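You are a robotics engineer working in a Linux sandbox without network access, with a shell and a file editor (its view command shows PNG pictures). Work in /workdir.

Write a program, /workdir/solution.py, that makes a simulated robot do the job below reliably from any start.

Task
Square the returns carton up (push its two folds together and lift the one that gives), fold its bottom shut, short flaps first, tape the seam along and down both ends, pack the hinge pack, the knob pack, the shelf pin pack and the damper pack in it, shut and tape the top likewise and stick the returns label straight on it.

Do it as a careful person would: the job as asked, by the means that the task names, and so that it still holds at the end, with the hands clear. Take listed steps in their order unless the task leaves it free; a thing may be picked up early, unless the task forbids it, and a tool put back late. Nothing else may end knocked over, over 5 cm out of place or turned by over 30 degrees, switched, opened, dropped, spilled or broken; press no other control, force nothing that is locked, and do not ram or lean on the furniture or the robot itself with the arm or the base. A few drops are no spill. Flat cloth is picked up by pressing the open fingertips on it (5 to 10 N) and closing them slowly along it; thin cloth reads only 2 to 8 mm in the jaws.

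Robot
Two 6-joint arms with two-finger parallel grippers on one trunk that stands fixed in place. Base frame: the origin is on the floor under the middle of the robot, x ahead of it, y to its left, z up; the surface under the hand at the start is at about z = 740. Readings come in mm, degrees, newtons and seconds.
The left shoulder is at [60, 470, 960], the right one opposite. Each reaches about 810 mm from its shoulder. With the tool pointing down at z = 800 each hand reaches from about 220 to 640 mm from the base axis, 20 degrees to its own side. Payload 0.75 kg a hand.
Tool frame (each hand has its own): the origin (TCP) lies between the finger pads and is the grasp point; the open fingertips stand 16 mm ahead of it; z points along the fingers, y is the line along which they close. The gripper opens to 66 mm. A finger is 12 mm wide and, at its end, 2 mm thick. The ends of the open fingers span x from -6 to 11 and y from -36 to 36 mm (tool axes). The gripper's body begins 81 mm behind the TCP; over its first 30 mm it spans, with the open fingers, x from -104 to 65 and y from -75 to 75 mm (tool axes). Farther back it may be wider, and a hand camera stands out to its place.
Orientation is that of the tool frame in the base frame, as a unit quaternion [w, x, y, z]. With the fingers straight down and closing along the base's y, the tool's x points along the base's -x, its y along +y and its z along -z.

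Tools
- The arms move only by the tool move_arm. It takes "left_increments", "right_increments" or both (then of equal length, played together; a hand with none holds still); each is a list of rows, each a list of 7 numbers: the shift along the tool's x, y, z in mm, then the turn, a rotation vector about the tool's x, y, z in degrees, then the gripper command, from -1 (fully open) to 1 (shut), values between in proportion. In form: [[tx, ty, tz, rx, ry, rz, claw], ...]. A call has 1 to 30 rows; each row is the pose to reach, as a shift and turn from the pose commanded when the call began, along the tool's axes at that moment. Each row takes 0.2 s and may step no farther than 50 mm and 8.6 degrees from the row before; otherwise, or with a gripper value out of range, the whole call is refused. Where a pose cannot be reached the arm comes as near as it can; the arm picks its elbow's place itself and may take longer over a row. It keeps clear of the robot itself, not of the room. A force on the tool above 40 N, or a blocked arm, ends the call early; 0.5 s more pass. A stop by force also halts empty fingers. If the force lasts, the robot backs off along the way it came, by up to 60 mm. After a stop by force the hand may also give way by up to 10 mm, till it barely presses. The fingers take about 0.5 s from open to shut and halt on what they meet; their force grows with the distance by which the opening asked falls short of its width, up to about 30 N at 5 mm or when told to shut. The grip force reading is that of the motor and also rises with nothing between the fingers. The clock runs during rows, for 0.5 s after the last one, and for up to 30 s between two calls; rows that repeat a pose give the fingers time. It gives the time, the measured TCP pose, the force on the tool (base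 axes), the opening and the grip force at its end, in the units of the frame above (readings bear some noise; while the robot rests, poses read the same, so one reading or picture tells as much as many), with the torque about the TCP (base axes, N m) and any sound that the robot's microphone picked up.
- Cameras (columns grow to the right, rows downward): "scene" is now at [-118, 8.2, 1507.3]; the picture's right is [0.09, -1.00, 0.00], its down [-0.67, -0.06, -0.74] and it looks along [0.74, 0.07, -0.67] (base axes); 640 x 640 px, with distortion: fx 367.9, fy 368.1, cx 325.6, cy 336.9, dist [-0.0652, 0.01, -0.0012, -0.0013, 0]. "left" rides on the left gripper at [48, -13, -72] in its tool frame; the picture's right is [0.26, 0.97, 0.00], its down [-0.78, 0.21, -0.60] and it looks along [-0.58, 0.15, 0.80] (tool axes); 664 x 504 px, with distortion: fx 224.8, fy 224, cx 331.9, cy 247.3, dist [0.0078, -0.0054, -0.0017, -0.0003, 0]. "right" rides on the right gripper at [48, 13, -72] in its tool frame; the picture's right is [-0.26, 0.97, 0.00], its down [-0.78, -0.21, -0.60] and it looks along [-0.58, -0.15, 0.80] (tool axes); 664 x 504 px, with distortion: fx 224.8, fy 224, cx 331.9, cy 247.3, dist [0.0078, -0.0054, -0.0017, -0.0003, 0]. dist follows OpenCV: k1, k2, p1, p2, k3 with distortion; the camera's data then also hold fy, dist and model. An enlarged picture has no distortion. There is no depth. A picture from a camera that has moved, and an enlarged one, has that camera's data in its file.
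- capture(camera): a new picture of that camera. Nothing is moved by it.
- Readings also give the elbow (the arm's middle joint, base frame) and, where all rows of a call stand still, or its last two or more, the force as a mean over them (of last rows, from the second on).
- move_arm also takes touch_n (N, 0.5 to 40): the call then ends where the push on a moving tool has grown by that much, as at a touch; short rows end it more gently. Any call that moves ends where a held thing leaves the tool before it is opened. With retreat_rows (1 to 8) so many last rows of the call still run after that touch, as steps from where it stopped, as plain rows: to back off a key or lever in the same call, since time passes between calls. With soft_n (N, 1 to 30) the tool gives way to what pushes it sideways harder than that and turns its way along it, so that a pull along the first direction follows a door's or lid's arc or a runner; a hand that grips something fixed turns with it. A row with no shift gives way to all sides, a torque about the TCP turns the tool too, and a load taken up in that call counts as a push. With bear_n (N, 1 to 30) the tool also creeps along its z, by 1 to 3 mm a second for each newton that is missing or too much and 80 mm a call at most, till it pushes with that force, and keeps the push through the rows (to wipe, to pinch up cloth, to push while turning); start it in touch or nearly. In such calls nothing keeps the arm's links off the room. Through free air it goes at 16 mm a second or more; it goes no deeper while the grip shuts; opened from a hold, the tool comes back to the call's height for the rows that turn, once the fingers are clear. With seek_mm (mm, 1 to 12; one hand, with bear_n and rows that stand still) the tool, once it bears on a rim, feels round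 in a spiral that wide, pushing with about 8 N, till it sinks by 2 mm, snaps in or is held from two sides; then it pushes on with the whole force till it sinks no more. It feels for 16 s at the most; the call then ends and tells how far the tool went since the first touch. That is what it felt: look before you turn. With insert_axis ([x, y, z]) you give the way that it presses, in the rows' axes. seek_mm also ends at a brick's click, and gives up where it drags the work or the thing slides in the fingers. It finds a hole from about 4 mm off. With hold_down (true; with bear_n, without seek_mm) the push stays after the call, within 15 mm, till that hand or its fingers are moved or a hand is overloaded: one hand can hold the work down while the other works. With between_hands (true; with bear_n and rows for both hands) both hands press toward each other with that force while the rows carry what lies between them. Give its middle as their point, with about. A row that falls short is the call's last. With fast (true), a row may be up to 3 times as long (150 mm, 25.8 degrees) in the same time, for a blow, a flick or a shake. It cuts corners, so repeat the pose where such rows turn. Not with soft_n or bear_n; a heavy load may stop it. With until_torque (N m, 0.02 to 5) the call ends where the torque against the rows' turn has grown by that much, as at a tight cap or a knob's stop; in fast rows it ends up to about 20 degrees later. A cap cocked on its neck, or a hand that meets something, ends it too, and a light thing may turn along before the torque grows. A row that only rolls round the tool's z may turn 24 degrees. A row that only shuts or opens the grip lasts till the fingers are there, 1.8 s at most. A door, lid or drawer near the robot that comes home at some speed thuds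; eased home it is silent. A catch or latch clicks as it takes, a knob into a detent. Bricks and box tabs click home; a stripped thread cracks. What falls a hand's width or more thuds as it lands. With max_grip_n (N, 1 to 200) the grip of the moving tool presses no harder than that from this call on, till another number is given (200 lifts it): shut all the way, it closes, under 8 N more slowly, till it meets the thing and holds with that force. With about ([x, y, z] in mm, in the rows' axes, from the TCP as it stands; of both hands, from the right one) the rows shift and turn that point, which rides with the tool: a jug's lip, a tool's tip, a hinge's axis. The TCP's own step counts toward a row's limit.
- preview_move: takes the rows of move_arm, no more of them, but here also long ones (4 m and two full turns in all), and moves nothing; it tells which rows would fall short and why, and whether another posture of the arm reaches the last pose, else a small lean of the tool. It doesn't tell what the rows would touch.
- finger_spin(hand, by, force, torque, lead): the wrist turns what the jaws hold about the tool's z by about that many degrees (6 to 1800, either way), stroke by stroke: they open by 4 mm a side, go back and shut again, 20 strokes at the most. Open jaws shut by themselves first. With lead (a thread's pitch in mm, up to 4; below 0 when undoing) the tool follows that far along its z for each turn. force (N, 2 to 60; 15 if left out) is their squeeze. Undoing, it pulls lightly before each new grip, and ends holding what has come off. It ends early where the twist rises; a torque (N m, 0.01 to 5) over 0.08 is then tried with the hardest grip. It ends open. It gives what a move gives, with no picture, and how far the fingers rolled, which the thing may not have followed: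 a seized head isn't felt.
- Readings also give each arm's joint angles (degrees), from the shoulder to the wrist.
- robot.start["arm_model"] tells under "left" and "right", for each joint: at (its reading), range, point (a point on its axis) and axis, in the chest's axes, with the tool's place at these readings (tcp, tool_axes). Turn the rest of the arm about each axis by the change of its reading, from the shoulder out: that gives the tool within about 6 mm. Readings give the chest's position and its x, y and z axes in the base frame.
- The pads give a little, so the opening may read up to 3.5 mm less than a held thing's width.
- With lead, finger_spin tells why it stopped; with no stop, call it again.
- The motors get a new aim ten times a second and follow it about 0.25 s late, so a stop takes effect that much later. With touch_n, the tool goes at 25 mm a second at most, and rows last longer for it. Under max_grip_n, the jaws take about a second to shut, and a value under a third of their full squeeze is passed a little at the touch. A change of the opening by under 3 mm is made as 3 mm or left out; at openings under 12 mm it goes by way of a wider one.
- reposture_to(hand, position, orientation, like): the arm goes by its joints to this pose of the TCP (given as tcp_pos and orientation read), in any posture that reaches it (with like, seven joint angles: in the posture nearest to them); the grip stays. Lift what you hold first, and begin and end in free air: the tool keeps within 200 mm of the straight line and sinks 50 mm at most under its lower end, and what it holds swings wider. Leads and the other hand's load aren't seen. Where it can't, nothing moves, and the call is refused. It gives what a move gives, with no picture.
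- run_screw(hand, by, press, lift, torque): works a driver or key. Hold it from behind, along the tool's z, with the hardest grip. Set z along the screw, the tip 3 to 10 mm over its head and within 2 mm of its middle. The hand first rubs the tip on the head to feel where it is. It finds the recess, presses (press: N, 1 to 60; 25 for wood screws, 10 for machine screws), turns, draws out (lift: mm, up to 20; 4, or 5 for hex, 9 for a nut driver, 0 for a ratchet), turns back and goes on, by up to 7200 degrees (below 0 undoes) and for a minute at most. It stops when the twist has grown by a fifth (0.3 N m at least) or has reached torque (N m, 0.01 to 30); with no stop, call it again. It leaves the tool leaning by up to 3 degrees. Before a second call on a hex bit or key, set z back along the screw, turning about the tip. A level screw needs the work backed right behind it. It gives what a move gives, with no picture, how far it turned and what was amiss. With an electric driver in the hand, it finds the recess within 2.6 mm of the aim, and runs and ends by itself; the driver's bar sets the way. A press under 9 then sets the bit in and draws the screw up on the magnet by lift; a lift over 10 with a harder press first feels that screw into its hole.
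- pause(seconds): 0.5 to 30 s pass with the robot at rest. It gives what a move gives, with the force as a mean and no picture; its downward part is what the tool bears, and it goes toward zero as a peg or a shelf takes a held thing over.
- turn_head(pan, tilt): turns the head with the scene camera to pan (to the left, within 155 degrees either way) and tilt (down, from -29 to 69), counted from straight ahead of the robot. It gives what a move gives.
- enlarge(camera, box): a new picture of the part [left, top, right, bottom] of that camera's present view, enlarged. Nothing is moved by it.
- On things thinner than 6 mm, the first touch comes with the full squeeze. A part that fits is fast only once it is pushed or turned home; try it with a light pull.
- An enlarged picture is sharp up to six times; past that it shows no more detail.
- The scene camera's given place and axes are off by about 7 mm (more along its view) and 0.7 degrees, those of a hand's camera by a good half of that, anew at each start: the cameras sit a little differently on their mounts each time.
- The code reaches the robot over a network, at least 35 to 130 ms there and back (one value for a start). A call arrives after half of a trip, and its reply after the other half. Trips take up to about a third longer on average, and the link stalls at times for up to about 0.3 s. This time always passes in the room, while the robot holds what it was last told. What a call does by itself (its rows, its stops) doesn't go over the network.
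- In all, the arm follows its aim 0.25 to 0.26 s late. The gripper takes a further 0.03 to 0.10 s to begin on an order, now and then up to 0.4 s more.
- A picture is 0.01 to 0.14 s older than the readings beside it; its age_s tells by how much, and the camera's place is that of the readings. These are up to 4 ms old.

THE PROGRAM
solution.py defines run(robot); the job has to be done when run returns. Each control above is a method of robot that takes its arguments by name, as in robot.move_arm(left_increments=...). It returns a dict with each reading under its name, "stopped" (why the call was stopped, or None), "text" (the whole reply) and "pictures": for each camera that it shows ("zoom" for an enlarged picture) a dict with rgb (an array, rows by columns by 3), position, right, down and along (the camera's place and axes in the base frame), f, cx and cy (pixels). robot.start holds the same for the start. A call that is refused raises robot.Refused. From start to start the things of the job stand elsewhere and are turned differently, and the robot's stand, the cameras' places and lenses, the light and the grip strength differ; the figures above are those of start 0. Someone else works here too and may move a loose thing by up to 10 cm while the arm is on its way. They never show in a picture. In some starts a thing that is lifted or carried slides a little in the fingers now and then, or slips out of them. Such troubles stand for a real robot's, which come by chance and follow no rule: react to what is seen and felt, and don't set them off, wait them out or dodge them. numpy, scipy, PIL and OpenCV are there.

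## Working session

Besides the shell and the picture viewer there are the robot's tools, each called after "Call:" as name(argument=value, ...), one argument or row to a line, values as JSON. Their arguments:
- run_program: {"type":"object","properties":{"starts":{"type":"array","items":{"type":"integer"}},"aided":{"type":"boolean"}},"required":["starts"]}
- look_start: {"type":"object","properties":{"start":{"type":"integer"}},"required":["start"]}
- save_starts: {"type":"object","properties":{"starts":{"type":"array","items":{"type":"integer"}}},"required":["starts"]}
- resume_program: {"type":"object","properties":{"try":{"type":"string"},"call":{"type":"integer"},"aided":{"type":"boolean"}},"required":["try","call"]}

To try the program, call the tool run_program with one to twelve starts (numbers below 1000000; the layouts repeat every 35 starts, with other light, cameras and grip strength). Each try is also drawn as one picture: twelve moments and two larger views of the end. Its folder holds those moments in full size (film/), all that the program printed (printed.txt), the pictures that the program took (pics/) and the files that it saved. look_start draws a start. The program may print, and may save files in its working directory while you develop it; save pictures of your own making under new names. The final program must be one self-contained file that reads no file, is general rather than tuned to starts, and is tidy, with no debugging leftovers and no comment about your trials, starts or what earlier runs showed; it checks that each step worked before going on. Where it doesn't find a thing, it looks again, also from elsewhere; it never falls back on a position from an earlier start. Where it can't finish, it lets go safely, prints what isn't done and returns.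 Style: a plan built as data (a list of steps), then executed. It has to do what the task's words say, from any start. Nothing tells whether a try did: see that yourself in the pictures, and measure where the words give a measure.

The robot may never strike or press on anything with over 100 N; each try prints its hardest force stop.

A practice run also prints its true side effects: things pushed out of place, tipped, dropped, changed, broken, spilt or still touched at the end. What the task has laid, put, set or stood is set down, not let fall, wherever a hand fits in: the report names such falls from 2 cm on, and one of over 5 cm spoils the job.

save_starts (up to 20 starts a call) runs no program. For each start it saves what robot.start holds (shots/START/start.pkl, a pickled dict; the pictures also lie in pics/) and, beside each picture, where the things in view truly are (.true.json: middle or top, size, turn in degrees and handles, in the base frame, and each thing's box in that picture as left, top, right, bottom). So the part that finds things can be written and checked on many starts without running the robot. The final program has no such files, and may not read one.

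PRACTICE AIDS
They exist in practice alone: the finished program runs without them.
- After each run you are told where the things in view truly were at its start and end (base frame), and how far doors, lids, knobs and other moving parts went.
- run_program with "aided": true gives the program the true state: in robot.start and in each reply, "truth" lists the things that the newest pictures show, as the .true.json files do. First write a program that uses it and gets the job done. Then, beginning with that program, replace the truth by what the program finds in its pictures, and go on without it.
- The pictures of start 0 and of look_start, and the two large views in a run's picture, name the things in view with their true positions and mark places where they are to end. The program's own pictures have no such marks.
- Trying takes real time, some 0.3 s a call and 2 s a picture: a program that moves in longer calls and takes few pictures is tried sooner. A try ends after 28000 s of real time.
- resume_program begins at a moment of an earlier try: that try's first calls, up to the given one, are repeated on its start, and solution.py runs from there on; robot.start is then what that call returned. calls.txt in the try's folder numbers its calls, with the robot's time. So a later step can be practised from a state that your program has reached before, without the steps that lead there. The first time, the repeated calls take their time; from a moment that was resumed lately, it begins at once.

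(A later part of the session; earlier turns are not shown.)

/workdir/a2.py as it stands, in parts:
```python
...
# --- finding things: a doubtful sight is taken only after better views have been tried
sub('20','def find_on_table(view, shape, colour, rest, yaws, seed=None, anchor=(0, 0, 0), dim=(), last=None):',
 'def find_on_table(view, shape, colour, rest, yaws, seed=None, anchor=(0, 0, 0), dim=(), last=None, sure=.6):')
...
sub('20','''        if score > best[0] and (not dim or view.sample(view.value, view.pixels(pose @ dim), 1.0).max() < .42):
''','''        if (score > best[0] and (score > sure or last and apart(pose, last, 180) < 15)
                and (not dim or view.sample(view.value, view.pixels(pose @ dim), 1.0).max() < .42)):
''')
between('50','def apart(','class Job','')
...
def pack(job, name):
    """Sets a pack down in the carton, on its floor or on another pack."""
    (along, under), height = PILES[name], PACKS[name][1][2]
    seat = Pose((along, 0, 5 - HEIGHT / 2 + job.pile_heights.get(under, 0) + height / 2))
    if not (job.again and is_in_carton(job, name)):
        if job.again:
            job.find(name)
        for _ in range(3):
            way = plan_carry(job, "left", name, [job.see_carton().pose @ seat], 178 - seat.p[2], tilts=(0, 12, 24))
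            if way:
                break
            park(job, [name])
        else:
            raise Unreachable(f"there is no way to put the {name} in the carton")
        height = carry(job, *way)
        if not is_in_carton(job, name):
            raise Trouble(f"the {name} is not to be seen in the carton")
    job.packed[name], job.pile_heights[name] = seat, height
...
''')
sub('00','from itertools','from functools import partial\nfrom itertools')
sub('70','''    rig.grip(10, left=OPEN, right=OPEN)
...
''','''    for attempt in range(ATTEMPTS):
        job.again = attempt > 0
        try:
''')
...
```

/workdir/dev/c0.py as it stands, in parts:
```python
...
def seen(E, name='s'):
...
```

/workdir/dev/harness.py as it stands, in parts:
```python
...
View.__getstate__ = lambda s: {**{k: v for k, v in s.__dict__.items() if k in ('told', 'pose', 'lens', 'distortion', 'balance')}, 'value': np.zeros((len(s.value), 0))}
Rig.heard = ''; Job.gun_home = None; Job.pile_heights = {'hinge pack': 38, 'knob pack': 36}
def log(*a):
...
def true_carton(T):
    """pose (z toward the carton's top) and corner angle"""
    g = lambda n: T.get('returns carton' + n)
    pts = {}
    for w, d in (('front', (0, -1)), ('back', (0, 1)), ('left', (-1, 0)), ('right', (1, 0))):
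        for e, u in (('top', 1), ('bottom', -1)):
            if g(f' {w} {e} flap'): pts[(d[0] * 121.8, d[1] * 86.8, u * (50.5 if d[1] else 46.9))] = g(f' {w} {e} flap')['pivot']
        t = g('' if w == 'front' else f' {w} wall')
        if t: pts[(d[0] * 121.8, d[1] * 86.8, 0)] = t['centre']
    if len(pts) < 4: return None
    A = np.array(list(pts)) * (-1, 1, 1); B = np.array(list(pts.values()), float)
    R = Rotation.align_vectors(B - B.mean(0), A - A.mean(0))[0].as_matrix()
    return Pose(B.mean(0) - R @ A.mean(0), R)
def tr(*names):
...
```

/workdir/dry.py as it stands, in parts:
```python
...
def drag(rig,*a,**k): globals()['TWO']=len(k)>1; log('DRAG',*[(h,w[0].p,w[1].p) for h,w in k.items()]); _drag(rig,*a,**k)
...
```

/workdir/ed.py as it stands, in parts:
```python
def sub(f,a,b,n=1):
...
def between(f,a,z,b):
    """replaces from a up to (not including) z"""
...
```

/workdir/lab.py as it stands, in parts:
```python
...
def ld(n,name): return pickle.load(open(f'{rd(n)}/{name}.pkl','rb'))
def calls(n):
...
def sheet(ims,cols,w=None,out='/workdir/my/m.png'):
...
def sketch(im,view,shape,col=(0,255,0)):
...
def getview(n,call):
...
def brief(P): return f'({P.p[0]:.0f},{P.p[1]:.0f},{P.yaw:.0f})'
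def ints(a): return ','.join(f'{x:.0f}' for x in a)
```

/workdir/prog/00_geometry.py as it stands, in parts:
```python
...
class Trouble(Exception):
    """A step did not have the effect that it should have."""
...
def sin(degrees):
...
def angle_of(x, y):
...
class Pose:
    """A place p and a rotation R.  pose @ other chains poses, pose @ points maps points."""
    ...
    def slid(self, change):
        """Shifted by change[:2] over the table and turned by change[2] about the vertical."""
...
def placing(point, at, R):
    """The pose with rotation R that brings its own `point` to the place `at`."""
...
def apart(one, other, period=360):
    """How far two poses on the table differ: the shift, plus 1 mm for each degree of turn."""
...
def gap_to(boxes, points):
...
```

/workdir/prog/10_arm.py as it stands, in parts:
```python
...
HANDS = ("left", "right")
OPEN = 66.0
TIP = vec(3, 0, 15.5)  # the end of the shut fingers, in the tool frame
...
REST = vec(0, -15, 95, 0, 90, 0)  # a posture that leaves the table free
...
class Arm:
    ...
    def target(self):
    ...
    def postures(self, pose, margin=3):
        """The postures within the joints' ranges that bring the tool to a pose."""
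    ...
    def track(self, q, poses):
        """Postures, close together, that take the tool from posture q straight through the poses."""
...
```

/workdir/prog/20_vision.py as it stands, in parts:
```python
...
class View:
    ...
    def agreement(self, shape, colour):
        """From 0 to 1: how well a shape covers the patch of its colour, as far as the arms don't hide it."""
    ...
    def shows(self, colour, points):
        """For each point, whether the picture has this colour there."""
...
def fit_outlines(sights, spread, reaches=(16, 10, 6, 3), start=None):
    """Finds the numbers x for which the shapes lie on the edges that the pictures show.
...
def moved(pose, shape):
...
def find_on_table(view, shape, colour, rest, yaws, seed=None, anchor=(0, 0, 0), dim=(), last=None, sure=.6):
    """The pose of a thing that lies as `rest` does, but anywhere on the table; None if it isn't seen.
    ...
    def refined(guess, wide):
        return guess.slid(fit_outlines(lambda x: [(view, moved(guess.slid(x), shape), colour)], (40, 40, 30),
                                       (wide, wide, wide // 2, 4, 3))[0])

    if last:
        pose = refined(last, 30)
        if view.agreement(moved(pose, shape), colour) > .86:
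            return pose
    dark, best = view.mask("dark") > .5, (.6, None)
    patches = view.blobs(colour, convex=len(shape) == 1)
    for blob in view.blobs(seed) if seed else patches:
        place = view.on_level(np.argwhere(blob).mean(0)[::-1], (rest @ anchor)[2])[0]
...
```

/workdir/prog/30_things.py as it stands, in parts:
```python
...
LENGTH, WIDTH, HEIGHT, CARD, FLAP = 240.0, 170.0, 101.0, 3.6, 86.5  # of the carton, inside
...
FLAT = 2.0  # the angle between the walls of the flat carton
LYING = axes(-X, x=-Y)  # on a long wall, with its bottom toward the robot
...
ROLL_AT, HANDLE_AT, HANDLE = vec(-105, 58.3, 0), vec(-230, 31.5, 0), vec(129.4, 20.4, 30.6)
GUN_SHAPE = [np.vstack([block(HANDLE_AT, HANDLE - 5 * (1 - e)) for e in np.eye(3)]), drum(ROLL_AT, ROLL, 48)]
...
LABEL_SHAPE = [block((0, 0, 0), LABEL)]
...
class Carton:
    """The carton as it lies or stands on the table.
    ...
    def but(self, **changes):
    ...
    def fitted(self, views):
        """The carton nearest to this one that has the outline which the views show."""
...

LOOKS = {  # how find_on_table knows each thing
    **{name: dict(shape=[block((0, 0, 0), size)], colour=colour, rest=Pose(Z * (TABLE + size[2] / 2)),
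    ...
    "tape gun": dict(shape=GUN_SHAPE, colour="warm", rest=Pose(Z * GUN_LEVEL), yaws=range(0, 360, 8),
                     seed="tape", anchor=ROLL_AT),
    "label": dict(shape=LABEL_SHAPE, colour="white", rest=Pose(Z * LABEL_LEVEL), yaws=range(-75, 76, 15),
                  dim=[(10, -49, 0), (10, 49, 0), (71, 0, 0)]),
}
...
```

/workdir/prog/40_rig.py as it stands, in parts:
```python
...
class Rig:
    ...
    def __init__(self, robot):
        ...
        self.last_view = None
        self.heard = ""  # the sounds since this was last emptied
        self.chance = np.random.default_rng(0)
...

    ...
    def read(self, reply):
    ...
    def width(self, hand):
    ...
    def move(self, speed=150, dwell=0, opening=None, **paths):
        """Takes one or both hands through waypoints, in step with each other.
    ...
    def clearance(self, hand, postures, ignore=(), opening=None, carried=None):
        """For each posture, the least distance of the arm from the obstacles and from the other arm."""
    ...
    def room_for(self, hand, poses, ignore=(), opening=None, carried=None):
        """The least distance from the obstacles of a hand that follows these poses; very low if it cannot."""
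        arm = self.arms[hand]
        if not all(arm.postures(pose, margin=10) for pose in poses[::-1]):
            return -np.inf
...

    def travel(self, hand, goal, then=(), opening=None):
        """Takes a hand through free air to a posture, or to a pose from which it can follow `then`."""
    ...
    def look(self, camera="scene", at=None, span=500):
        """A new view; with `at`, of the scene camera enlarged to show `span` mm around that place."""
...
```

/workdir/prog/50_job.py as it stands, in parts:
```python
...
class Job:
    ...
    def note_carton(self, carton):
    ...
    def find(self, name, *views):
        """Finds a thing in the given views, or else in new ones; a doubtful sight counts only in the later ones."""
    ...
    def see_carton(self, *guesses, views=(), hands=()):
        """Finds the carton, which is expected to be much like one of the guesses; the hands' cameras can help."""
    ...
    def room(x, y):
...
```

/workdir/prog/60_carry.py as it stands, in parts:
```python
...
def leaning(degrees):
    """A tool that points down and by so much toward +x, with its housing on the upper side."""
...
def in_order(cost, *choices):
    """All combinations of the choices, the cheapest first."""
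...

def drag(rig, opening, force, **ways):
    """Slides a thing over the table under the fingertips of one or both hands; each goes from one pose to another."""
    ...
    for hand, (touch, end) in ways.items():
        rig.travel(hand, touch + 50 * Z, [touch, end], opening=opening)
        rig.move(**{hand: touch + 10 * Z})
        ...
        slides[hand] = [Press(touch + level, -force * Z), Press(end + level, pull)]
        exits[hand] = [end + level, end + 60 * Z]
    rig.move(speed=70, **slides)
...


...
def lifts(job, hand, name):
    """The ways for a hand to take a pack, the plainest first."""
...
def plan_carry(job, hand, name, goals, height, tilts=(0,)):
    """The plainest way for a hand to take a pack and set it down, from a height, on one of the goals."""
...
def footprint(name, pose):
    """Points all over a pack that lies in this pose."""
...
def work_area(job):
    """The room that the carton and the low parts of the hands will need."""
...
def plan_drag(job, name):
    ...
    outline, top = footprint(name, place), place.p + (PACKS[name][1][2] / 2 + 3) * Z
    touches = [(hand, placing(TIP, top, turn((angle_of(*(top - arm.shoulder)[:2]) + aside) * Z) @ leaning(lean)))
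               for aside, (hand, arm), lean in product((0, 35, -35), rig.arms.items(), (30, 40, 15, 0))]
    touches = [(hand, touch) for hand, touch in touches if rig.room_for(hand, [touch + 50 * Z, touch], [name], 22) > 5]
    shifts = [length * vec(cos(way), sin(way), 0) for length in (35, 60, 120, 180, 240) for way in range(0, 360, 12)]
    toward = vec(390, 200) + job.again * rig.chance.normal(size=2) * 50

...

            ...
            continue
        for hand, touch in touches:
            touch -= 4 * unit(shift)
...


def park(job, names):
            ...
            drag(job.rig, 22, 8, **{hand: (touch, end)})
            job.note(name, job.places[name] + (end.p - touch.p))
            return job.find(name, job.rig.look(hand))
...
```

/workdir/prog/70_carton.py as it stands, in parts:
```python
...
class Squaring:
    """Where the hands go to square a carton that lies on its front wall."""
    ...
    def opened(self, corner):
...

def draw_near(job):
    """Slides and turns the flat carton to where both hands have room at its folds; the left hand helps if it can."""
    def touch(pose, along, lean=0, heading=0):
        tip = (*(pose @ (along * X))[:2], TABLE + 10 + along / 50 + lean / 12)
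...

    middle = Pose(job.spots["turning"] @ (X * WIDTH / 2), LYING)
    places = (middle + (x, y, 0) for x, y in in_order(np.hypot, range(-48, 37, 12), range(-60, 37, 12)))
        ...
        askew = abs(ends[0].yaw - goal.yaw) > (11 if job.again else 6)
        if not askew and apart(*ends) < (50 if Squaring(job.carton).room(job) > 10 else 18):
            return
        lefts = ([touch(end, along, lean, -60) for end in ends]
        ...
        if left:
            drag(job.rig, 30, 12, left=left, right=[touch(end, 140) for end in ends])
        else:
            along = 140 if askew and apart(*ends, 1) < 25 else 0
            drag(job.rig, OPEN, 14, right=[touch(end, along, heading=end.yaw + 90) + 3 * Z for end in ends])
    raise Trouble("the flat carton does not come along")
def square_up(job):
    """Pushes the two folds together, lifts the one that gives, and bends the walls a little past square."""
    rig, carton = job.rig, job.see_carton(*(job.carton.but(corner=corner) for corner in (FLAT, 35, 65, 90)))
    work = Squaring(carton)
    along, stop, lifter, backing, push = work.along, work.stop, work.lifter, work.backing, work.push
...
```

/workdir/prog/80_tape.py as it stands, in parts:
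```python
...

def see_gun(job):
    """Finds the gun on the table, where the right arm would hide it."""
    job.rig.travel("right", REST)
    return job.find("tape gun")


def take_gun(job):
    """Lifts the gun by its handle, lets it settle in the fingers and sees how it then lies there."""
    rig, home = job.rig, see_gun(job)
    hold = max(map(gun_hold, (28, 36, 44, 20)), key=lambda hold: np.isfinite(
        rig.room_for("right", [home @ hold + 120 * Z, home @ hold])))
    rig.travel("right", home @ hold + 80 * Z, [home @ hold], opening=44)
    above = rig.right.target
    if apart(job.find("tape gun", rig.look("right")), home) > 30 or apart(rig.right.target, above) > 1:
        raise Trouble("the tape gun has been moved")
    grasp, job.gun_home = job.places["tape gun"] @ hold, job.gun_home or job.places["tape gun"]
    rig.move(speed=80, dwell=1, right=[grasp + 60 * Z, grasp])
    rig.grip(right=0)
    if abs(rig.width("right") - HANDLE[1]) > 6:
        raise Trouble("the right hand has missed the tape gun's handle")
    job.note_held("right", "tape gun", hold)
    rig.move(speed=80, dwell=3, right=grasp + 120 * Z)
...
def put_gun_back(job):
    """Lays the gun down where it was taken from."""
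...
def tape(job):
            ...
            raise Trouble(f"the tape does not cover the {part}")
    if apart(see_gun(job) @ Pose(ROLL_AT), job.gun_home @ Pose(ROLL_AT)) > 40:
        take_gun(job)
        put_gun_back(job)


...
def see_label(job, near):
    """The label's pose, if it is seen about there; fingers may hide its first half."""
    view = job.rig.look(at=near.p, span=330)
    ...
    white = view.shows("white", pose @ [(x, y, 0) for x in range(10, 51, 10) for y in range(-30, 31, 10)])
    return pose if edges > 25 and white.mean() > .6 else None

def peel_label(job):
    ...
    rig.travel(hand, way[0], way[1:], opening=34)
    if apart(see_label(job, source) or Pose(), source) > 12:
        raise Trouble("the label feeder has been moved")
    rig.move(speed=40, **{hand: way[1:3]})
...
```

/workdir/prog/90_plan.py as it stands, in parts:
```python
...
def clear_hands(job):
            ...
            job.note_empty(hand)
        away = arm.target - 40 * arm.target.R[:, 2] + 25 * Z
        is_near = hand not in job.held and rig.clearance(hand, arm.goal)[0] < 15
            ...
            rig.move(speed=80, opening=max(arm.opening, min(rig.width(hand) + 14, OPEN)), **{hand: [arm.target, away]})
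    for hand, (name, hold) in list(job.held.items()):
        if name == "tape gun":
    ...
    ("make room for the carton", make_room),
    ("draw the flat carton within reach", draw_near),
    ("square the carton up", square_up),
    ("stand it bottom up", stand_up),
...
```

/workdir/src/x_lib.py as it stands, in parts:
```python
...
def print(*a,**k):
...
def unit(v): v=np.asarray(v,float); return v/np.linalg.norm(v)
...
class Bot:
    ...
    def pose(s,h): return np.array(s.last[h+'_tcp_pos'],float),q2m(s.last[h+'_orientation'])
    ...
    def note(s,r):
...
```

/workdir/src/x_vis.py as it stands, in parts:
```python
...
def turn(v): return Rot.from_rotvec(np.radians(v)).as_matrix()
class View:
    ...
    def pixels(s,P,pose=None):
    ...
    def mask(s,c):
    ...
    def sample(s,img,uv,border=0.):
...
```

Call:
resume_program(
  try="071_start183",
  call=84,
  aided=true,
)

```text
start 183: the program ran to its end; ended at 236 s after 19 calls; force stops 0; side effects: returns carton right is still touched; returns carton left is still touched; picture: runs/073_start183/film.png
truly, at the start (base frame, mm): returns carton middle [487.0, -149.0, 742.0], turned -87.0 degrees; hinge pack middle [317.0, 81.0, 759.0], turned -83.0 degrees; returns carton inside top [443.0, -151.0, 828.0], turned -87.0 degrees; knob pack middle [522.0, 242.0, 758.0], turned -86.0 degrees; shelf pin pack middle [512.0, 63.0, 755.0], turned -154.0 degrees; damper pack middle [398.0, 224.0, 756.0], turned -142.0 degrees; returns label middle [632.0, 89.0, 815.0], turned -78.0 degrees; returns carton back bottom flap middle [401.0, -323.0, 752.0], turned to 0.0 degrees (shut 90.0, open 0.0); returns carton front bottom flap middle [393.0, -153.0, 742.0], turned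 to 0.0 degrees (shut 90.0, open 0.0); returns carton back wall middle [495.0, -318.0, 752.0], turned to 178.0 degrees (shut 90.0, open 0.0); returns carton left bottom flap middle [396.0, -118.0, 749.0], turned to 0.0 degrees (shut 90.0, open 0.0); returns carton left wall middle [486.0, -114.0, 749.0], turned to 2.0 degrees (shut 90.0, open 0.0); returns carton back top flap middle [589.0, -314.0, 752.0], turned to 0.0 degrees (shut 90.0, open 0.0); returns carton front top flap middle [581.0, -144.0, 742.0], turned to 0.0 degrees (shut 90.0, open 0.0); returns carton left top flap middle [575.0, -109.0, 749.0], turned to 0.0 degrees (shut 90.0, open 0.0); red tape gun middle [474.0, -576.0, 769.0], turned 10.0 degrees
truly, at the end (base frame, mm): returns carton middle [394.0, -172.0, 742.0], turned -87.0 degrees; hinge pack middle [295.0, 301.0, 759.0], turned 90.0 degrees; knob pack middle [522.0, 242.0, 758.0], turned -86.0 degrees; shelf pin pack middle [294.0, 196.0, 755.0], turned 89.0 degrees; damper pack middle [398.0, 224.0, 756.0], turned -142.0 degrees; returns label middle [632.0, 89.0, 815.0], turned -78.0 degrees; returns carton left wall middle [385.0, -10.0, 817.0], turned to 118.6 degrees (shut 90.0, open 0.0); returns carton left bottom flap middle [295.0, -15.0, 817.0], turned to -0.0 degrees (shut 90.0, open 0.0); returns carton right wall middle [399.0, -253.0, 819.0], turned to 118.6 degrees (shut 90.0, open 0.0); returns carton left top flap middle [475.0, -5.0, 817.0], turned to -0.0 degrees (shut 90.0, open 0.0); returns carton back wall middle [390.0, -91.0, 895.0], turned to 61.4 degrees (shut 90.0, open 0.0); returns carton right bottom flap middle [309.0, -258.0, 819.0], turned to -0.0 degrees (shut 90.0, open 0.0); returns carton right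 top flap middle [489.0, -247.0, 819.0], turned to -0.0 degrees (shut 90.0, open 0.0); returns carton back bottom flap middle [296.0, -96.0, 895.0], turned to 0.0 degrees (shut 90.0, open 0.0); returns carton back top flap middle [483.0, -85.0, 894.0], turned to 0.2 degrees (shut 90.0, open 0.0); returns carton front bottom flap middle [301.0, -177.0, 742.0], turned to 0.8 degrees (shut 90.0, open 0.0)
truly, parts that move: returns carton back bottom flap turns from 90 (shut) to 0 (open) degrees: 0 at the start, 0 to 0 on the way, 0 at the end; returns carton front bottom flap turns from 90 (shut) to 0 (open) degrees: 0 at the start, 0 to 0.8 on the way, 0.8 at the end; returns carton back wall turns from 90 (shut) to 0 (open) degrees: 178 at the start, 61.4 to 178 on the way, 61.4 at the end; returns carton left bottom flap turns from 90 (shut) to 0 (open) degrees: 0 at the start, 0 to 0 on the way, -0 at the end; returns carton left wall turns from 90 (shut) to 0 (open) degrees: 2 at the start, 2 to 118.6 on the way, 118.6 at the end; returns carton back top flap turns from 90 (shut) to 0 (open) degrees: 0 at the start, 0 to 0.2 on the way, 0.2 at the end; returns carton front top flap turns from 90 (shut) to 0 (open) degrees: 0 at the start, 0 to 0.1 on the way, 0.1 at the end; returns carton left top flap turns from 90 (shut) to 0 (open) degrees: 0 at the start, 0 to 0 on the way, -0 at the end
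```

Call:
resume_program(
  try="071_start184",
  call=501,
)

```text
start 184: the program ran to its end; ended at 1248 s after 30 calls; force stops 0; side effects: none; picture: runs/074_start184/film.png
truly, at the start (base frame, mm): returns carton middle [427.0, -63.0, 742.0], turned -107.0 degrees; hinge pack middle [273.0, 87.0, 759.0], turned -94.0 degrees; returns carton inside top [385.0, -50.0, 828.0], turned -107.0 degrees; knob pack middle [321.0, 217.0, 758.0], turned 163.0 degrees; shelf pin pack middle [447.0, 145.0, 755.0], turned -165.0 degrees; damper pack middle [484.0, 280.0, 756.0], turned 73.0 degrees; returns label middle [606.0, 58.0, 815.0], turned -73.0 degrees; returns carton back bottom flap middle [288.0, -198.0, 752.0], turned to 0.0 degrees (shut 90.0, open 0.0); returns carton front bottom flap middle [337.0, -36.0, 742.0], turned to 0.0 degrees (shut 90.0, open 0.0); returns carton left bottom flap middle [351.0, -3.0, 749.0], turned to 0.0 degrees (shut 90.0, open 0.0); returns carton back wall middle [378.0, -226.0, 752.0], turned to 178.0 degrees (shut 90.0, open 0.0); returns carton left wall middle [437.0, -30.0, 749.0], turned to 2.0 degrees (shut 90.0, open 0.0); returns carton back top flap middle [468.0, -253.0, 752.0], turned to 0.0 degrees (shut 90.0, open 0.0); returns carton front top flap middle [517.0, -90.0, 742.0], turned to 0.0 degrees (shut 90.0, open 0.0); returns carton left top flap middle [523.0, -56.0, 749.0], turned to 0.0 degrees (shut 90.0, open 0.0); label feeder middle [631.0, 66.0, 777.0], turned -73.0 degrees
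truly, at the end (base frame, mm): returns carton middle [444.0, -64.0, 792.0], turned -35.0 degrees; hinge pack middle [360.0, -109.0, 766.0], turned 145.0 degrees; returns carton inside top [394.0, -135.0, 748.0], turned -35.0 degrees; knob pack middle [440.0, -165.0, 765.0], turned 145.0 degrees; shelf pin pack middle [366.0, -115.0, 800.0], turned -35.0 degrees; damper pack middle [439.0, -166.0, 799.0], turned -34.0 degrees; returns label middle [376.0, -174.0, 845.0], turned -124.0 degrees; red tape gun middle [423.0, -576.0, 769.0], turned 10.0 degrees; returns carton back top flap middle [375.0, -175.0, 843.0], turned to 90.2 degrees (shut 90.0, open 0.0); returns carton right top flap middle [461.0, -183.0, 839.0], turned to 89.9 degrees (shut 90.0, open 0.0); returns carton back wall middle [350.0, -210.0, 792.0], turned to 92.3 degrees (shut 90.0, open 0.0); returns carton right wall middle [497.0, -206.0, 792.0], turned to 87.7 degrees (shut 90.0, open 0.0)
truly, parts that move: returns carton back bottom flap turns from 90 (shut) to 0 (open) degrees: 0 at the start, -0.7 to 90.3 on the way, 90 at the end; returns carton front bottom flap turns from 90 (shut) to 0 (open) degrees: 0 at the start, -0.8 to 90.3 on the way, 90 at the end; returns carton left bottom flap turns from 90 (shut) to 0 (open) degrees: 0 at the start, 0 to 103.5 on the way, 89.7 at the end; returns carton back wall turns from 90 (shut) to 0 (open) degrees: 178 at the start, 62.2 to 178 on the way, 92.3 at the end; returns carton left wall turns from 90 (shut) to 0 (open) degrees: 2 at the start, 2 to 117.8 on the way, 87.7 at the end; returns carton back top flap turns from 90 (shut) to 0 (open) degrees: 0 at the start, -8.5 to 90.3 on the way, 90.2 at the end; returns carton front top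 flap turns from 90 (shut) to 0 (open) degrees: 0 at the start, -3.8 to 90.3 on the way, 90.2 at the end; returns carton left top flap turns from 90 (shut) to 0 (open) degrees: 0 at the start, 0 to 104.4 on the way, 89.9 at the end
```

Call:
resume_program(
  try="071_start186",
  call=204,
)

```text
start 186: the program ran to its end; ended at 522 s after 17 calls; force stops 0; side effects: none; picture: runs/075_start186/film.png
truly, at the start (base frame, mm): returns carton middle [379.0, -227.0, 742.0], turned -64.0 degrees; hinge pack middle [405.0, 9.0, 759.0], turned -138.0 degrees; returns carton inside top [338.0, -246.0, 828.0], turned -64.0 degrees; knob pack middle [401.0, 157.0, 758.0], turned -152.0 degrees; shelf pin pack middle [516.0, -5.0, 755.0], turned -99.0 degrees; damper pack middle [578.0, -131.0, 756.0], turned -52.0 degrees; returns label middle [598.0, 37.0, 815.0], turned -89.0 degrees; returns carton left bottom flap middle [282.0, -235.0, 749.0], turned to 0.0 degrees (shut 90.0, open 0.0); returns carton left wall middle [363.0, -195.0, 749.0], turned to 2.0 degrees (shut 90.0, open 0.0); returns carton front bottom flap middle [294.0, -268.0, 742.0], turned to 0.0 degrees (shut 90.0, open 0.0); returns carton left top flap middle [444.0, -156.0, 749.0], turned to 0.0 degrees (shut 90.0, open 0.0); returns carton front top flap middle [463.0, -186.0, 742.0], turned to 0.0 degrees (shut 90.0, open 0.0); returns carton back bottom flap middle [369.0, -421.0, 752.0], turned to 0.0 degrees (shut 90.0, open 0.0); returns carton back wall middle [453.0, -380.0, 752.0], turned to 178.0 degrees (shut 90.0, open 0.0); returns carton back top flap middle [537.0, -339.0, 752.0], turned to 0.0 degrees (shut 90.0, open 0.0)
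truly, at the end (base frame, mm): returns carton middle [346.0, -204.0, 876.0], turned -33.0 degrees; hinge pack middle [382.0, 311.0, 759.0], turned 90.0 degrees; returns carton inside top [394.0, -132.0, 921.0], turned -33.0 degrees; knob pack middle [293.0, 310.0, 758.0], turned 90.0 degrees; shelf pin pack middle [355.0, 172.0, 755.0], turned -99.0 degrees; damper pack middle [470.0, 313.0, 756.0], turned 91.0 degrees; returns label middle [598.0, 37.0, 815.0], turned -89.0 degrees; returns carton front bottom flap middle [365.0, -176.0, 954.0], turned to 52.1 degrees (shut 90.0, open 0.0); returns carton right bottom flap middle [463.0, -176.0, 924.0], turned to 88.9 degrees (shut 90.0, open 0.0); returns carton right wall middle [499.0, -200.0, 876.0], turned to 87.7 degrees (shut 90.0, open 0.0); returns carton back bottom flap middle [429.0, -91.0, 954.0], turned to 52.0 degrees (shut 90.0, open 0.0); red tape gun middle [474.0, -676.0, 769.0], turned 10.0 degrees; returns carton left bottom flap middle [330.0, -92.0, 924.0], turned to 88.9 degrees (shut 90.0, open 0.0); returns carton front top flap middle [347.0, -204.0, 783.0], turned to 0.6 degrees (shut 90.0, open 0.0); returns carton right top flap middle [499.0, -201.0, 787.0], turned to -0.0 degrees (shut 90.0, open 0.0)
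truly, parts that move: returns carton left bottom flap turns from 90 (shut) to 0 (open) degrees: 0 at the start, 0 to 105.4 on the way, 88.9 at the end; returns carton left wall turns from 90 (shut) to 0 (open) degrees: 2 at the start, 2 to 118.6 on the way, 87.7 at the end; returns carton front bottom flap turns from 90 (shut) to 0 (open) degrees: 0 at the start, -1.4 to 90.3 on the way, 52.1 at the end; returns carton left top flap turns from 90 (shut) to 0 (open) degrees: 0 at the start, 0 to 0 on the way, 0 at the end; returns carton front top flap turns from 90 (shut) to 0 (open) degrees: 0 at the start, -4.3 to 12 on the way, 0.6 at the end; returns carton back bottom flap turns from 90 (shut) to 0 (open) degrees: 0 at the start, -1.5 to 90.3 on the way, 52 at the end; returns carton back wall turns from 90 (shut) to 0 (open) degrees: 178 at the start, 61.4 to 178 on the way, 92.3 at the end; returns carton back top flap turns from 90 (shut) to 0 (open) degrees: 0 at the start, -9 to 6.9 on the way, 0.4 at the end
tape the bottom: the tape gun has been moved
```

```bash
cd /workdir; cat runs/072_start176/log.txt | cut -c1-170; echo; cat runs/074_start184/log.txt | cut -c1-130; echo; sed -n '/^-23/,$p' runs/071_start184/log.txt | head -24| cut -c1-130; ls runs/072_start176 runs/075_start186; cat runs/075_start186/log.txt | cut -c1-130
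```

```text
-13 pack the hinge pack #267 t600
  #268 carton (392,-33,-89) c93 [13,-0,2,1] err(-1.0,-4.0,-0.5) c92 [0,0,0,0]
  #271 hinge pack (294,306,-90) err(1.8,-2.8,-0.1)
#273 t619 gripped: l [294 304 771] e[ 0.3  1.1 -0.1] q[-0.4 -0.   0.1  0.5  0.  -0.8] F[ 0 -1  2] w54.0
    !! #276 left near hinge pack: -22
#276 t621 up: l [292 305 783] e[-1.7  2.  -0.1] q[-0.3 -0.1  0.1  0.1  0.5 -0.2] F[ 1 -1 -7] w54.0
    T bab=90 fb=90 lb=90 lw=88 | retcar [480 -24 792] y-89 t90 | hinpac [290 311 771] y91 t0
    !! #278 left near hinge pack: -10
#278 t623 up: l [294 305 796] e[0.  1.6 0.1] q[-0.3 -0.1  0.1 -0.   0.1 -0.1] F[-1  1  0] w54.4
    T bab=90 fb=90 lb=90 lw=88 | retcar [480 -24 792] y-89 t90 | hinpac [292 310 759] y91 t0
    !! #280 left near hinge pack: 2
#280 move_arm: stopped in row 3 (left hand): the held thing left the tool; the commanded pose is now the measured one
PRINT pack the hinge pack: a move ended early (stopped in row 3 (left hand): the held thing left the tool; the commanded pose is now the measured one)
  #288 carton (392,-33,-89) c93 [13,-0,2,1] None
  #289 tape gun (610,-602,10) err(-6.2,-1.3,0.1)
  #292 hinge pack (297,309,91) err(3.3,-1.1,-0.3)
  #294 knob pack (338,212,21) err(1.9,-2.6,-0.9)
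  #296 shelf pin pack (386,306,90) err(3.3,-2.0,-0.3)
  #298 damper pack (535,247,79) err(1.2,-4.0,-1.3)
GAVE UP

-23 stick the label on #501 t1164
  #504 label (609,56,17) None
  #505 carton (398,-139,-35) c92 [90,90,90,90] None
  #508 label err(1.1,0.3,0.2) true None
  #516 label err(-3.2,4.2,-1.9) true None
  #528 label err(0.7,-2.9,0.5) true None
-24 take the hands away #529 t1245
END #531 t1248

-23 stick the label on #501 t1164
  #504 label (609,56,17) None
  #505 carton (398,-139,-35) c92 [90,90,90,90] None
  #508 label None true None
PRINT stick the label on: the label feeder has been moved
  #513 carton (397,-139,-35) c92 [84,86,86,86] None
  #514 tape gun (571,-601,10) None
  #517 label (609,56,17) None
  #518 carton (398,-139,-35) c92 [84,86,86,86] None
  #521 label None true None
PRINT stick the label on: the label feeder has been moved
  #526 carton (398,-139,-35) c92 [84,86,86,86] None
  #527 tape gun (571,-601,10) None
  #530 label (609,56,17) None
  #531 carton (398,-139,-35) c92 [85,86,87,86] None
  #534 label None true None
PRINT stick the label on: the label feeder has been moved
  #539 carton (398,-139,-35) c92 [84,86,87,86] None
  #540 tape gun (572,-601,10) None
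  #543 label (609,56,17) None
  #544 carton (398,-139,-35) c92 [84,86,87,86] None
  #547 label None true None
PRINT stick the label on: the label feeder has been moved
  #552 carton (398,-139,-35) c92 [84,86,85,86] None
runs/072_start176:
calls.pkl
calls.txt
film
film.png
g_hand.pkl
g_hand.png
g_scene.pkl
g_scene.png
log.txt
mark_13.pkl
pics
printed.txt
sees.pkl
solution.py
u0_hand.pkl
u0_hand.png
u1_hand.pkl
u1_hand.png
views.pkl

runs/075_start186:
calls.pkl
calls.txt
film
film.png
log.txt
mark_10.pkl
pics
printed.txt
sees.pkl
solution.py
views.pkl
-10 tape the bottom #204 t487
  #207 tape gun (631,-716,10) None
  #210 tape gun (480,-543,133) None
PRINT tape the bottom: the tape gun has been moved
  #216 carton (402,-141,-34) c89 [52,89,50,89] None
  #217 tape gun (631,-716,10) None
  #218 hinge pack (384,306,-90) None
  #219 knob pack (295,305,91) None
  #220 shelf pin pack (358,167,81) None
  #221 damper pack (473,308,91) None
GAVE UP
```

```bash
cd /workdir && python3 - <<'E'
exec(open('lab.py').read())
ims=[np.array(Image.open(f'runs/072_start176/{n}.png')) for n in ('g_hand','u1_hand')]
v=getview((72,176),268); job=ld((72,176),'mark_13')[1]
C=job.carton.fitted([v]); print(C.upper, v.agreement(C.shape,'brown'), v.agreement(C.but(upper=0).shape,'brown'))
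ims.append(sketch(v.rgb.copy(),v,C.shape)[80:584])
v=getview((75,186),210); im=v.rgb.copy(); im[v.mask('warm')>.5]//=2
job=ld((75,186),'mark_10')[1]; P=job.places['tape gun']
sketch(im,v,moved(P,GUN_SHAPE)); ims.append(im)
Q=P.slid(fit_outlines(lambda x: [(v, moved(P.slid(x), GUN_SHAPE), 'warm')], (40, 40, 30),(30,30,15,4,3))[0]); print(brief(Q),v.agreement(moved(Q,GUN_SHAPE),'warm'))
v=getview((74,184),508); job=ld((74,184),'mark_23')[1]; P=job.places['label']
im=v.rgb.copy(); im[v.mask('white')>.5]=(255,200,200); ims.append(sketch(im,v,moved(P,LABEL_SHAPE))[80:584])
print(v.shows("white", P @ [(x, y, 0) for x in range(10, 51, 10) for y in range(-30, 31, 10)]).mean(), fit_outlines(lambda x: [(v, moved(P.slid(x), LABEL_SHAPE), "white")],(15, 15, 10), (40, 20, 8, 3)))
ims.append(v.rgb[80:584])
sheet(ims,3,w=440)
E
```

```text
[12.6 -0.2  1.6  0.8] 0.9880439072160428 0.9815925092545547
(622,-696,12) 0.8589196213105624
0.6285714285714286 (array([1. , 0.1, 0.2]), 65, array([0.2, 0.1, 0.2]))
```

View /workdir/my/m.png

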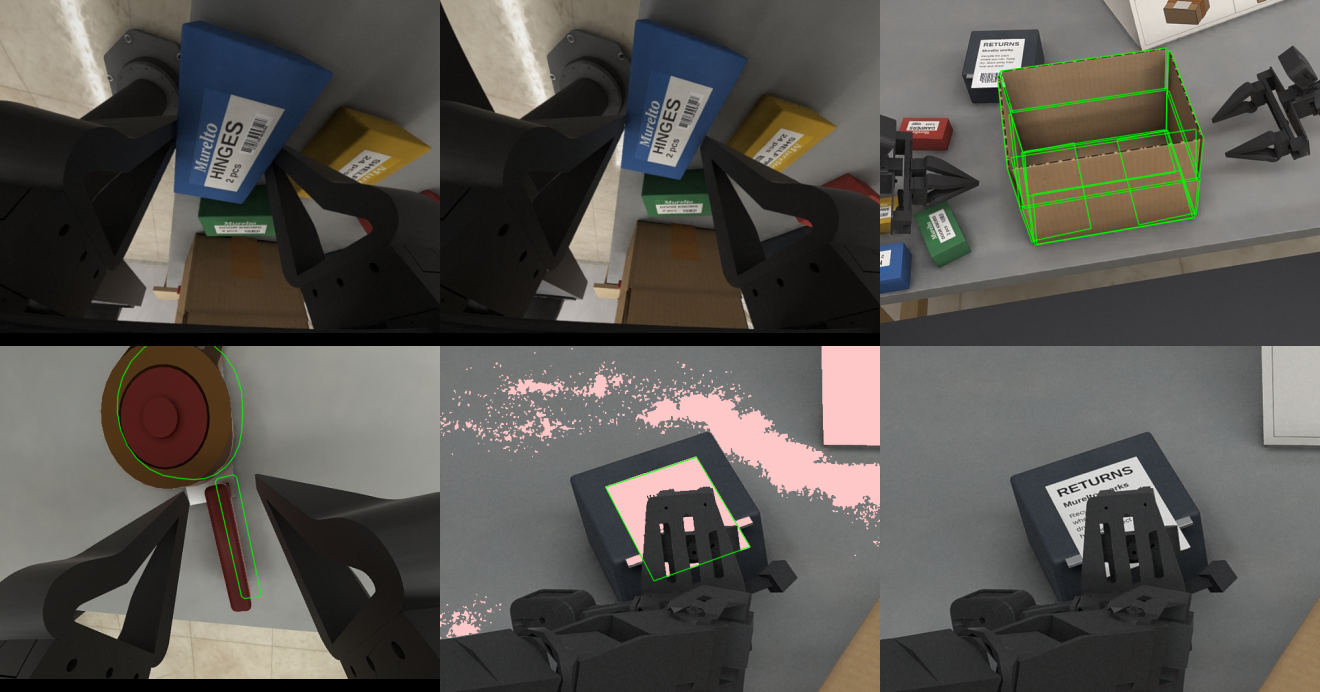

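```bash
cd /workdir && python3 - <<'E'
exec(open('/workdir/lab.py').read())
job=ld((71,180),'mark_1')[1]; rig=job.rig
for n,p in {'hinge pack':(384,305,-89),'knob pack':(295,308,91),'shelf pin pack':(473,306,90)}.items():
    job.note(n,Pose((p[0],p[1],job.places[n].p[2]),turn(p[2]*Z))); job.parked.add(n)
name='damper pack'; place=job.places[name]; top=place.p+(16+3)*Z
print('gap to work',gap_to(work_area(job),footprint(name,place)), [bool(next(lifts(job,h,name),None)) for h in HANDS])
for hand,arm in rig.arms.items():
  print(hand,arm.error)
  for lean in (30,40,50,60):
    out=[]
    for aside in (0,35,-35):
        t=placing(TIP,top,turn((angle_of(*(top-arm.shoulder)[:2])+aside)*Z)@leaning(lean))
        out.append((round(rig.room_for(hand,[t+50*Z,t],[name],22),1),[ints(q) for q in arm.postures(t,-20)][:1]))
    print(' ',lean,out)
job=ld((71,183),'mark_3')[1]; rig=job.rig
r={c[0]:c[3] for c in calls((71,183))}[102]; rig.read(r)
job.note_carton(job.carton.but(pose=Pose((401,-194,0),job.carton.pose.R),corner=60))
arm=rig.left; arm.goal=arm.joints; arm.opening=40
away=arm.target-40*arm.target.R[:,2]+25*Z
print(rig.clearance('left',arm.goal),rig.room_for('left',[arm.target,away]),ints(arm.goal),ints(arm.track(arm.goal,[away])[-1]))
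E
```

```text
gap to work -0.7184585092083751 [False, False]
left [-0.7  0.5 -0.3  3.  -2.2 -0.5 -0.6  3.4 -1.  -0.6 -0.2  0.3]
  30 [(-inf, []), (-inf, []), (-inf, [])]
  40 [(-inf, ['44,69,35,-4,39,1']), (-inf, []), (-inf, [])]
  50 [(-inf, ['44,63,53,-4,17,2']), (-inf, ['52,79,19,-47,53,64']), (-inf, ['35,78,21,41,52,-63'])]
  60 [(-inf, ['43,62,62,-177,5,175']), (-inf, ['54,74,36,-70,45,87']), (-inf, ['33,73,37,63,44,-86'])]
right [-0.6  0.   0.1  2.4 -2.3  0.2 -3.  -5.5 -1.3 -0.1 -1.  -0.3]
  30 [(-inf, ['41,73,24,-2,56,-0']), (-inf, []), (-inf, [])]
  40 [(-inf, ['41,62,50,-2,31,-0']), (-inf, ['34,74,26,31,56,-56']), (-inf, ['49,74,25,-34,57,55'])]
  50 [(np.float64(31.6), ['41,59,63,-1,12,-1']), (-inf, ['32,68,43,51,45,-76']), (-inf, ['51,68,43,-54,45,75'])]
  60 [(-inf, ['41,58,70,177,10,-179']), (-inf, ['30,67,51,73,42,-98']), (-inf, ['52,67,50,-76,42,97'])]
[15.8] 15.829137223401098 45,45,93,111,34,-133 42,36,101,106,36,-130
```

```bash
cd /workdir && cat ed.py; cp -r prog old/prog_071 && python3 - <<'E'
from ed import *
# --- vision
between('20','def find_on_table(','    dark, best =','''def find_on_table(view, shape, colour, rest, yaws, seed=None, anchor=(0, 0, 0), sign=None, last=None, sure=.6):
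    """The pose of a thing that lies as `rest` does, but anywhere on the table; None if it isn't seen.

    Each patch of the colour `seed` is tried as the place of the thing's point `anchor`.
    sign(view, pose) has to hold for the pose that is found.  `last` is where the thing was last seen;
    anywhere else, shape and patch have to overlap by the share `sure`.
    """
    def refined(guess, wide):
        return guess.slid(fit_outlines(lambda x: [(view, moved(guess.slid(x), shape), colour)], (40, 40, 30),
                                       (wide, wide, wide // 2, 4, 3))[0])

    if last:
        pose = refined(last, 30)
        if view.agreement(moved(pose, shape), colour) > .86:
            return pose
        last = pose if apart(pose, last, 180) < 35 else last
''')
sub('20','''        if (score > best[0] and (score > sure or last and apart(pose, last, 180) < 15)
                and (not dim or view.sample(view.value, view.pixels(pose @ dim), 1.0).max() < .42)):
''','''        if (score > best[0] and (score > sure or last and apart(pose, last, 180) < 15)
                and (not sign or sign(view, pose))):
''')
sub('30','''LOOKS = {  # how''','''def has_handle(view, gun):
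    return view.shows("warm", gun @ [HANDLE_AT + (x, 0, 8) for x in range(-50, 51, 10)]).mean() > .5


def lies_on_feeder(view, label):
    return view.sample(view.value, view.pixels(label @ [(10, -49, 0), (10, 49, 0), (71, 0, 0)]), 1.0).max() < .42


LOOKS = {  # how''')
sub('30','seed="tape", anchor=ROLL_AT),','seed="tape", anchor=ROLL_AT, sign=has_handle),')
sub('30','dim=[(10, -49, 0), (10, 49, 0), (71, 0, 0)]),','sign=lies_on_feeder),')
# --- gun
between('80','def see_gun(job):','    rig.move(speed=80, dwell=1, right=[grasp + 60 * Z, grasp])','''def see_gun(job):
    """Finds the gun on the table, at last from right over its handle; gives the hold by which it can be taken."""
    rig = job.rig
    rig.travel("right", REST)
    gun = job.find("tape gun")
    for _ in range(3):
        hold = max(map(gun_hold, (28, 36, 44, 20)), key=lambda hold: np.isfinite(
            rig.room_for("right", [gun @ hold + 120 * Z, gun @ hold])))
        rig.travel("right", gun @ hold + 80 * Z, [gun @ hold], opening=44)
        above, expected = rig.right.target, gun
        gun = job.find("tape gun", rig.look("right"))
        if apart(gun, expected) < 30 and apart(rig.right.target, above) < 1:
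            return hold
    raise Trouble("the tape gun is not where it seems to be")


def take_gun(job):
    """Lifts the gun by its handle, lets it settle in the fingers and sees how it then lies there."""
    rig, hold = job.rig, see_gun(job)
    grasp, job.gun_home = job.places["tape gun"] @ hold, job.gun_home or job.places["tape gun"]
''')
sub('80','''    if apart(see_gun(job) @ Pose(ROLL_AT), job.gun_home @ Pose(ROLL_AT)) > 40:
        take_gun(job)
        put_gun_back(job)
''','''    for _ in range(2):
        see_gun(job)
        if apart(job.places["tape gun"] @ Pose(ROLL_AT), job.gun_home @ Pose(ROLL_AT)) < 30:
            return
        take_gun(job)
        put_gun_back(job)
''')
# --- label
sub('80','''fingers may hide its first half."""''','''fingers may hide much of it."""''')
sub('80','white.mean() > .6 else None','white.mean() > .25 else None')
sub('80','''    if apart(see_label(job, source) or Pose(), source) > 12:
''','''    seen = see_label(job, source)
    if apart(seen, source) > 12 if seen else not job.again:
''')
# --- packs
sub('60','''            way = plan_carry(job, "left", name, [job.see_carton().pose @ seat], 178 - seat.p[2], tilts=(0, 12, 24))
''','''            carton = job.note_carton(job.see_carton().but(upper=0))  # its outline does not tell how the flaps lean
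            way = plan_carry(job, "left", name, [carton.pose @ seat], 178 - seat.p[2], tilts=(0, 12, 24))
''')
between('60','    touches = [(hand, placing(TIP, top','    shifts = [','''
    def touching(hand, aside, lean, shift=0 * X):
        heading = angle_of(*(top - rig.arms[hand].shoulder)[:2]) + aside
        return placing(TIP, top + shift, turn(heading * Z) @ leaning(lean))

    touches = [(hand, aside, lean) for aside, hand, lean in product((0, 35, -35), HANDS, (30, 40, 15, 0, 45, 50))
               if rig.room_for(hand, [touching(hand, aside, lean) + up * Z for up in (50, 0)], [name], 22) > 5]
''')
between('60','        for hand, touch in touches:','    return None\n\n\ndef park','''        for hand, aside, lean in touches:
            touch = touching(hand, aside, lean, -4 * unit(shift))
            end = touching(hand, aside, min(lean, 40), shift - 4 * unit(shift))
            if rig.room_for(hand, [touch + 50 * Z, touch, end, end + 60 * Z], [name], 22) > 5:
                return hand, touch, end
''')
sub('60','job.note(name, job.places[name] + (end.p - touch.p))','job.note(name, job.places[name] + (end @ TIP - touch @ TIP))')
sub('60','def drag(rig, opening, force, **ways):','def drag(rig, opening, force, height=50, **ways):')
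sub('60','rig.travel(hand, touch + 50 * Z, [touch, end], opening=opening)','rig.travel(hand, touch + height * Z, [touch, end], opening=opening)')
sub('60','exits[hand] = [end + level, end + 60 * Z]','exits[hand] = [end + level, end + (height + 10) * Z]')
sub('40','arm.postures(pose, margin=10)','arm.postures(pose, self.reserve)')
sub('40','''        self.heard = ""  #''','''        self.reserve = 10  # how far planned work keeps the joints from their stops
        self.heard = ""  #''')
sub('90','        job.again = attempt > 0\n','        job.again, job.rig.reserve = attempt > 0, max(10 - 2 * attempt, 4)\n')
# --- carton
between('70','    middle = Pose(job.spots["turning"] @ (X * WIDTH / 2), LYING)','        askew = ','''    flat = Carton(Pose(job.spots["turning"] @ (X * WIDTH / 2), LYING), FLAT)
    places = (flat.pose + (x, y, 0) for x, y in in_order(np.hypot, range(-48, 37, 12), range(-60, 37, 12)))
    goal = max(places, key=lambda place: min(Squaring(flat.but(pose=place)).room(job), 25))
    for _ in range(5):
        carton = see_lying_carton(job)
        flat, height = Squaring(carton).opened(FLAT), 45 + WIDTH * sin(carton.corner)
        ends = flat.pose, goal
''')
sub('70','''        if not askew and apart(*ends) < (50 if Squaring(job.carton).room(job) > 10 else 18):
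''','''        if carton.corner > 45 or not askew and apart(*ends) < (50 if Squaring(flat).room(job) > 10 else 18):
''')
sub('70','drag(job.rig, 30, 12, left=left,','drag(job.rig, 30, 12, height, left=left,')
sub('70','drag(job.rig, OPEN, 14, right=[touch(end, along','drag(job.rig, OPEN, 14, height, right=[touch(end, along')
sub('70','''def draw_near(job):''','''def see_lying_carton(job):
    return job.see_carton(*(job.carton.but(corner=corner) for corner in (FLAT, 30, 65, 90)))


def draw_near(job):''')
sub('70','''    rig, carton = job.rig, job.see_carton(*(job.carton.but(corner=corner) for corner in (FLAT, 35, 65, 90)))
''','''    draw_near(job)
    rig, carton = job.rig, job.carton
''')
sub('90','''    ("draw the flat carton within reach", draw_near),
''','''    ("draw the flat carton within reach", draw_near),
''')
# --- letting go
between('90','        away = arm.target','    for hand, (name, hold) in list','''        if hand not in job.held and rig.clearance(hand, arm.goal)[0] < 25:
            opening = max(arm.opening, min(rig.width(hand) + 14, OPEN))
            for back, up in ((40, 25), (40, 0), (15, 40)):
                with suppress(Unreachable):
                    rig.move(speed=80, opening=opening, **{hand: arm.target - back * arm.target.R[:, 2] + up * Z})
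                    break
''')
sub('00','from functools import partial','from contextlib import suppress\nfrom functools import partial')
E
sed -i "s/^Rig.heard = ''; /Rig.heard = ''; Rig.reserve = 10; /" dev/harness.py
sed -n '/^def draw_near/,/^def square_up/p' prog/70*; sed -n '/^def plan_drag/,/^def park/p' prog/60*; awk 'length>120' prog/*
```

```text
def sub(f,a,b,n=1):
    import glob
    f=glob.glob(f'/workdir/prog/{f}*')[0] if not f.endswith('.py') else '/workdir/'+f
    s=open(f).read(); assert a in s,(f,a); assert n!=1 or s.count(a)==1,('many',f,a); open(f,'w').write(s.replace(a,b))
def between(f,a,z,b):
    """replaces from a up to (not including) z"""
    import glob
    f=glob.glob(f'/workdir/prog/{f}*')[0] if not f.endswith('.py') else '/workdir/'+f
    s=open(f).read(); i=s.index(a); j=s.index(z,i+1) if z else len(s); open(f,'w').write(s[:i]+b+s[j:])
def draw_near(job):
    """Slides and turns the flat carton to where both hands have room at its folds; the left hand helps if it can."""
    def touch(pose, along, lean=0, heading=0):
        tip = (*(pose @ (along * X))[:2], TABLE + 10 + along / 50 + lean / 12)
        return placing(TIP, tip, turn(heading * Z) @ leaning(lean))

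    def suits_left(way):
        return job.rig.room_for("left", [way[0] + 50 * Z, *way, way[1] + 60 * Z], ["carton", "table"], 30) > 5

    flat = Carton(Pose(job.spots["turning"] @ (X * WIDTH / 2), LYING), FLAT)
    places = (flat.pose + (x, y, 0) for x, y in in_order(np.hypot, range(-48, 37, 12), range(-60, 37, 12)))
    goal = max(places, key=lambda place: min(Squaring(flat.but(pose=place)).room(job), 25))
    for _ in range(5):
        carton = see_lying_carton(job)
        flat, height = Squaring(carton).opened(FLAT), 45 + WIDTH * sin(carton.corner)
        ends = flat.pose, goal
        askew = abs(ends[0].yaw - goal.yaw) > (11 if job.again else 6)
        if carton.corner > 45 or not askew and apart(*ends) < (50 if Squaring(flat).room(job) > 10 else 18):
            return
        lefts = ([touch(end, along, lean, -60) for end in ends]
                 for lean, along in product((40, 30, 20), (-140, -165, -185)))
        left = askew and next(filter(suits_left, lefts), None)
        if left:
            drag(job.rig, 30, 12, height, left=left, right=[touch(end, 140) for end in ends])
        else:
            along = 140 if askew and apart(*ends, 1) < 25 else 0
            drag(job.rig, OPEN, 14, height, right=[touch(end, along, heading=end.yaw + 90) + 3 * Z for end in ends])
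    raise Trouble("the flat carton does not come along")


def square_up(job):
def plan_drag(job, name):
    """A way to slide a pack that cannot be gripped toward the left arm: the hand, and its first and last pose."""
    rig, place, others = job.rig, job.places[name], others_than(job, name)
    outline, top = footprint(name, place), place.p + (PACKS[name][1][2] / 2 + 3) * Z

    def touching(hand, aside, lean, shift=0 * X):
        heading = angle_of(*(top - rig.arms[hand].shoulder)[:2]) + aside
        return placing(TIP, top + shift, turn(heading * Z) @ leaning(lean))

    touches = [(hand, aside, lean) for aside, hand, lean in product((0, 35, -35), HANDS, (30, 40, 15, 0, 45, 50))
               if rig.room_for(hand, [touching(hand, aside, lean) + up * Z for up in (50, 0)], [name], 22) > 5]
    shifts = [length * vec(cos(way), sin(way), 0) for length in (35, 60, 120, 180, 240) for way in range(0, 360, 12)]
    toward = vec(390, 200) + job.again * rig.chance.normal(size=2) * 50

    def cost(shift):
        return norm((top + shift)[:2] - toward) + norm(shift) / 3 - 2 * min(gap_to(others, outline + shift), 45)

    for shift in sorted(shifts, key=cost)[:60]:
        if gap_to(others, np.vstack([outline + shift * k / 8 for k in range(1, 9)])) < min(gap_to(others, outline), 8):
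            continue
        for hand, aside, lean in touches:
            touch = touching(hand, aside, lean, -4 * unit(shift))
            end = touching(hand, aside, min(lean, 40), shift - 4 * unit(shift))
            if rig.room_for(hand, [touch + 50 * Z, touch, end, end + 60 * Z], [name], 22) > 5:
                return hand, touch, end
    return None


def park(job, names):
```

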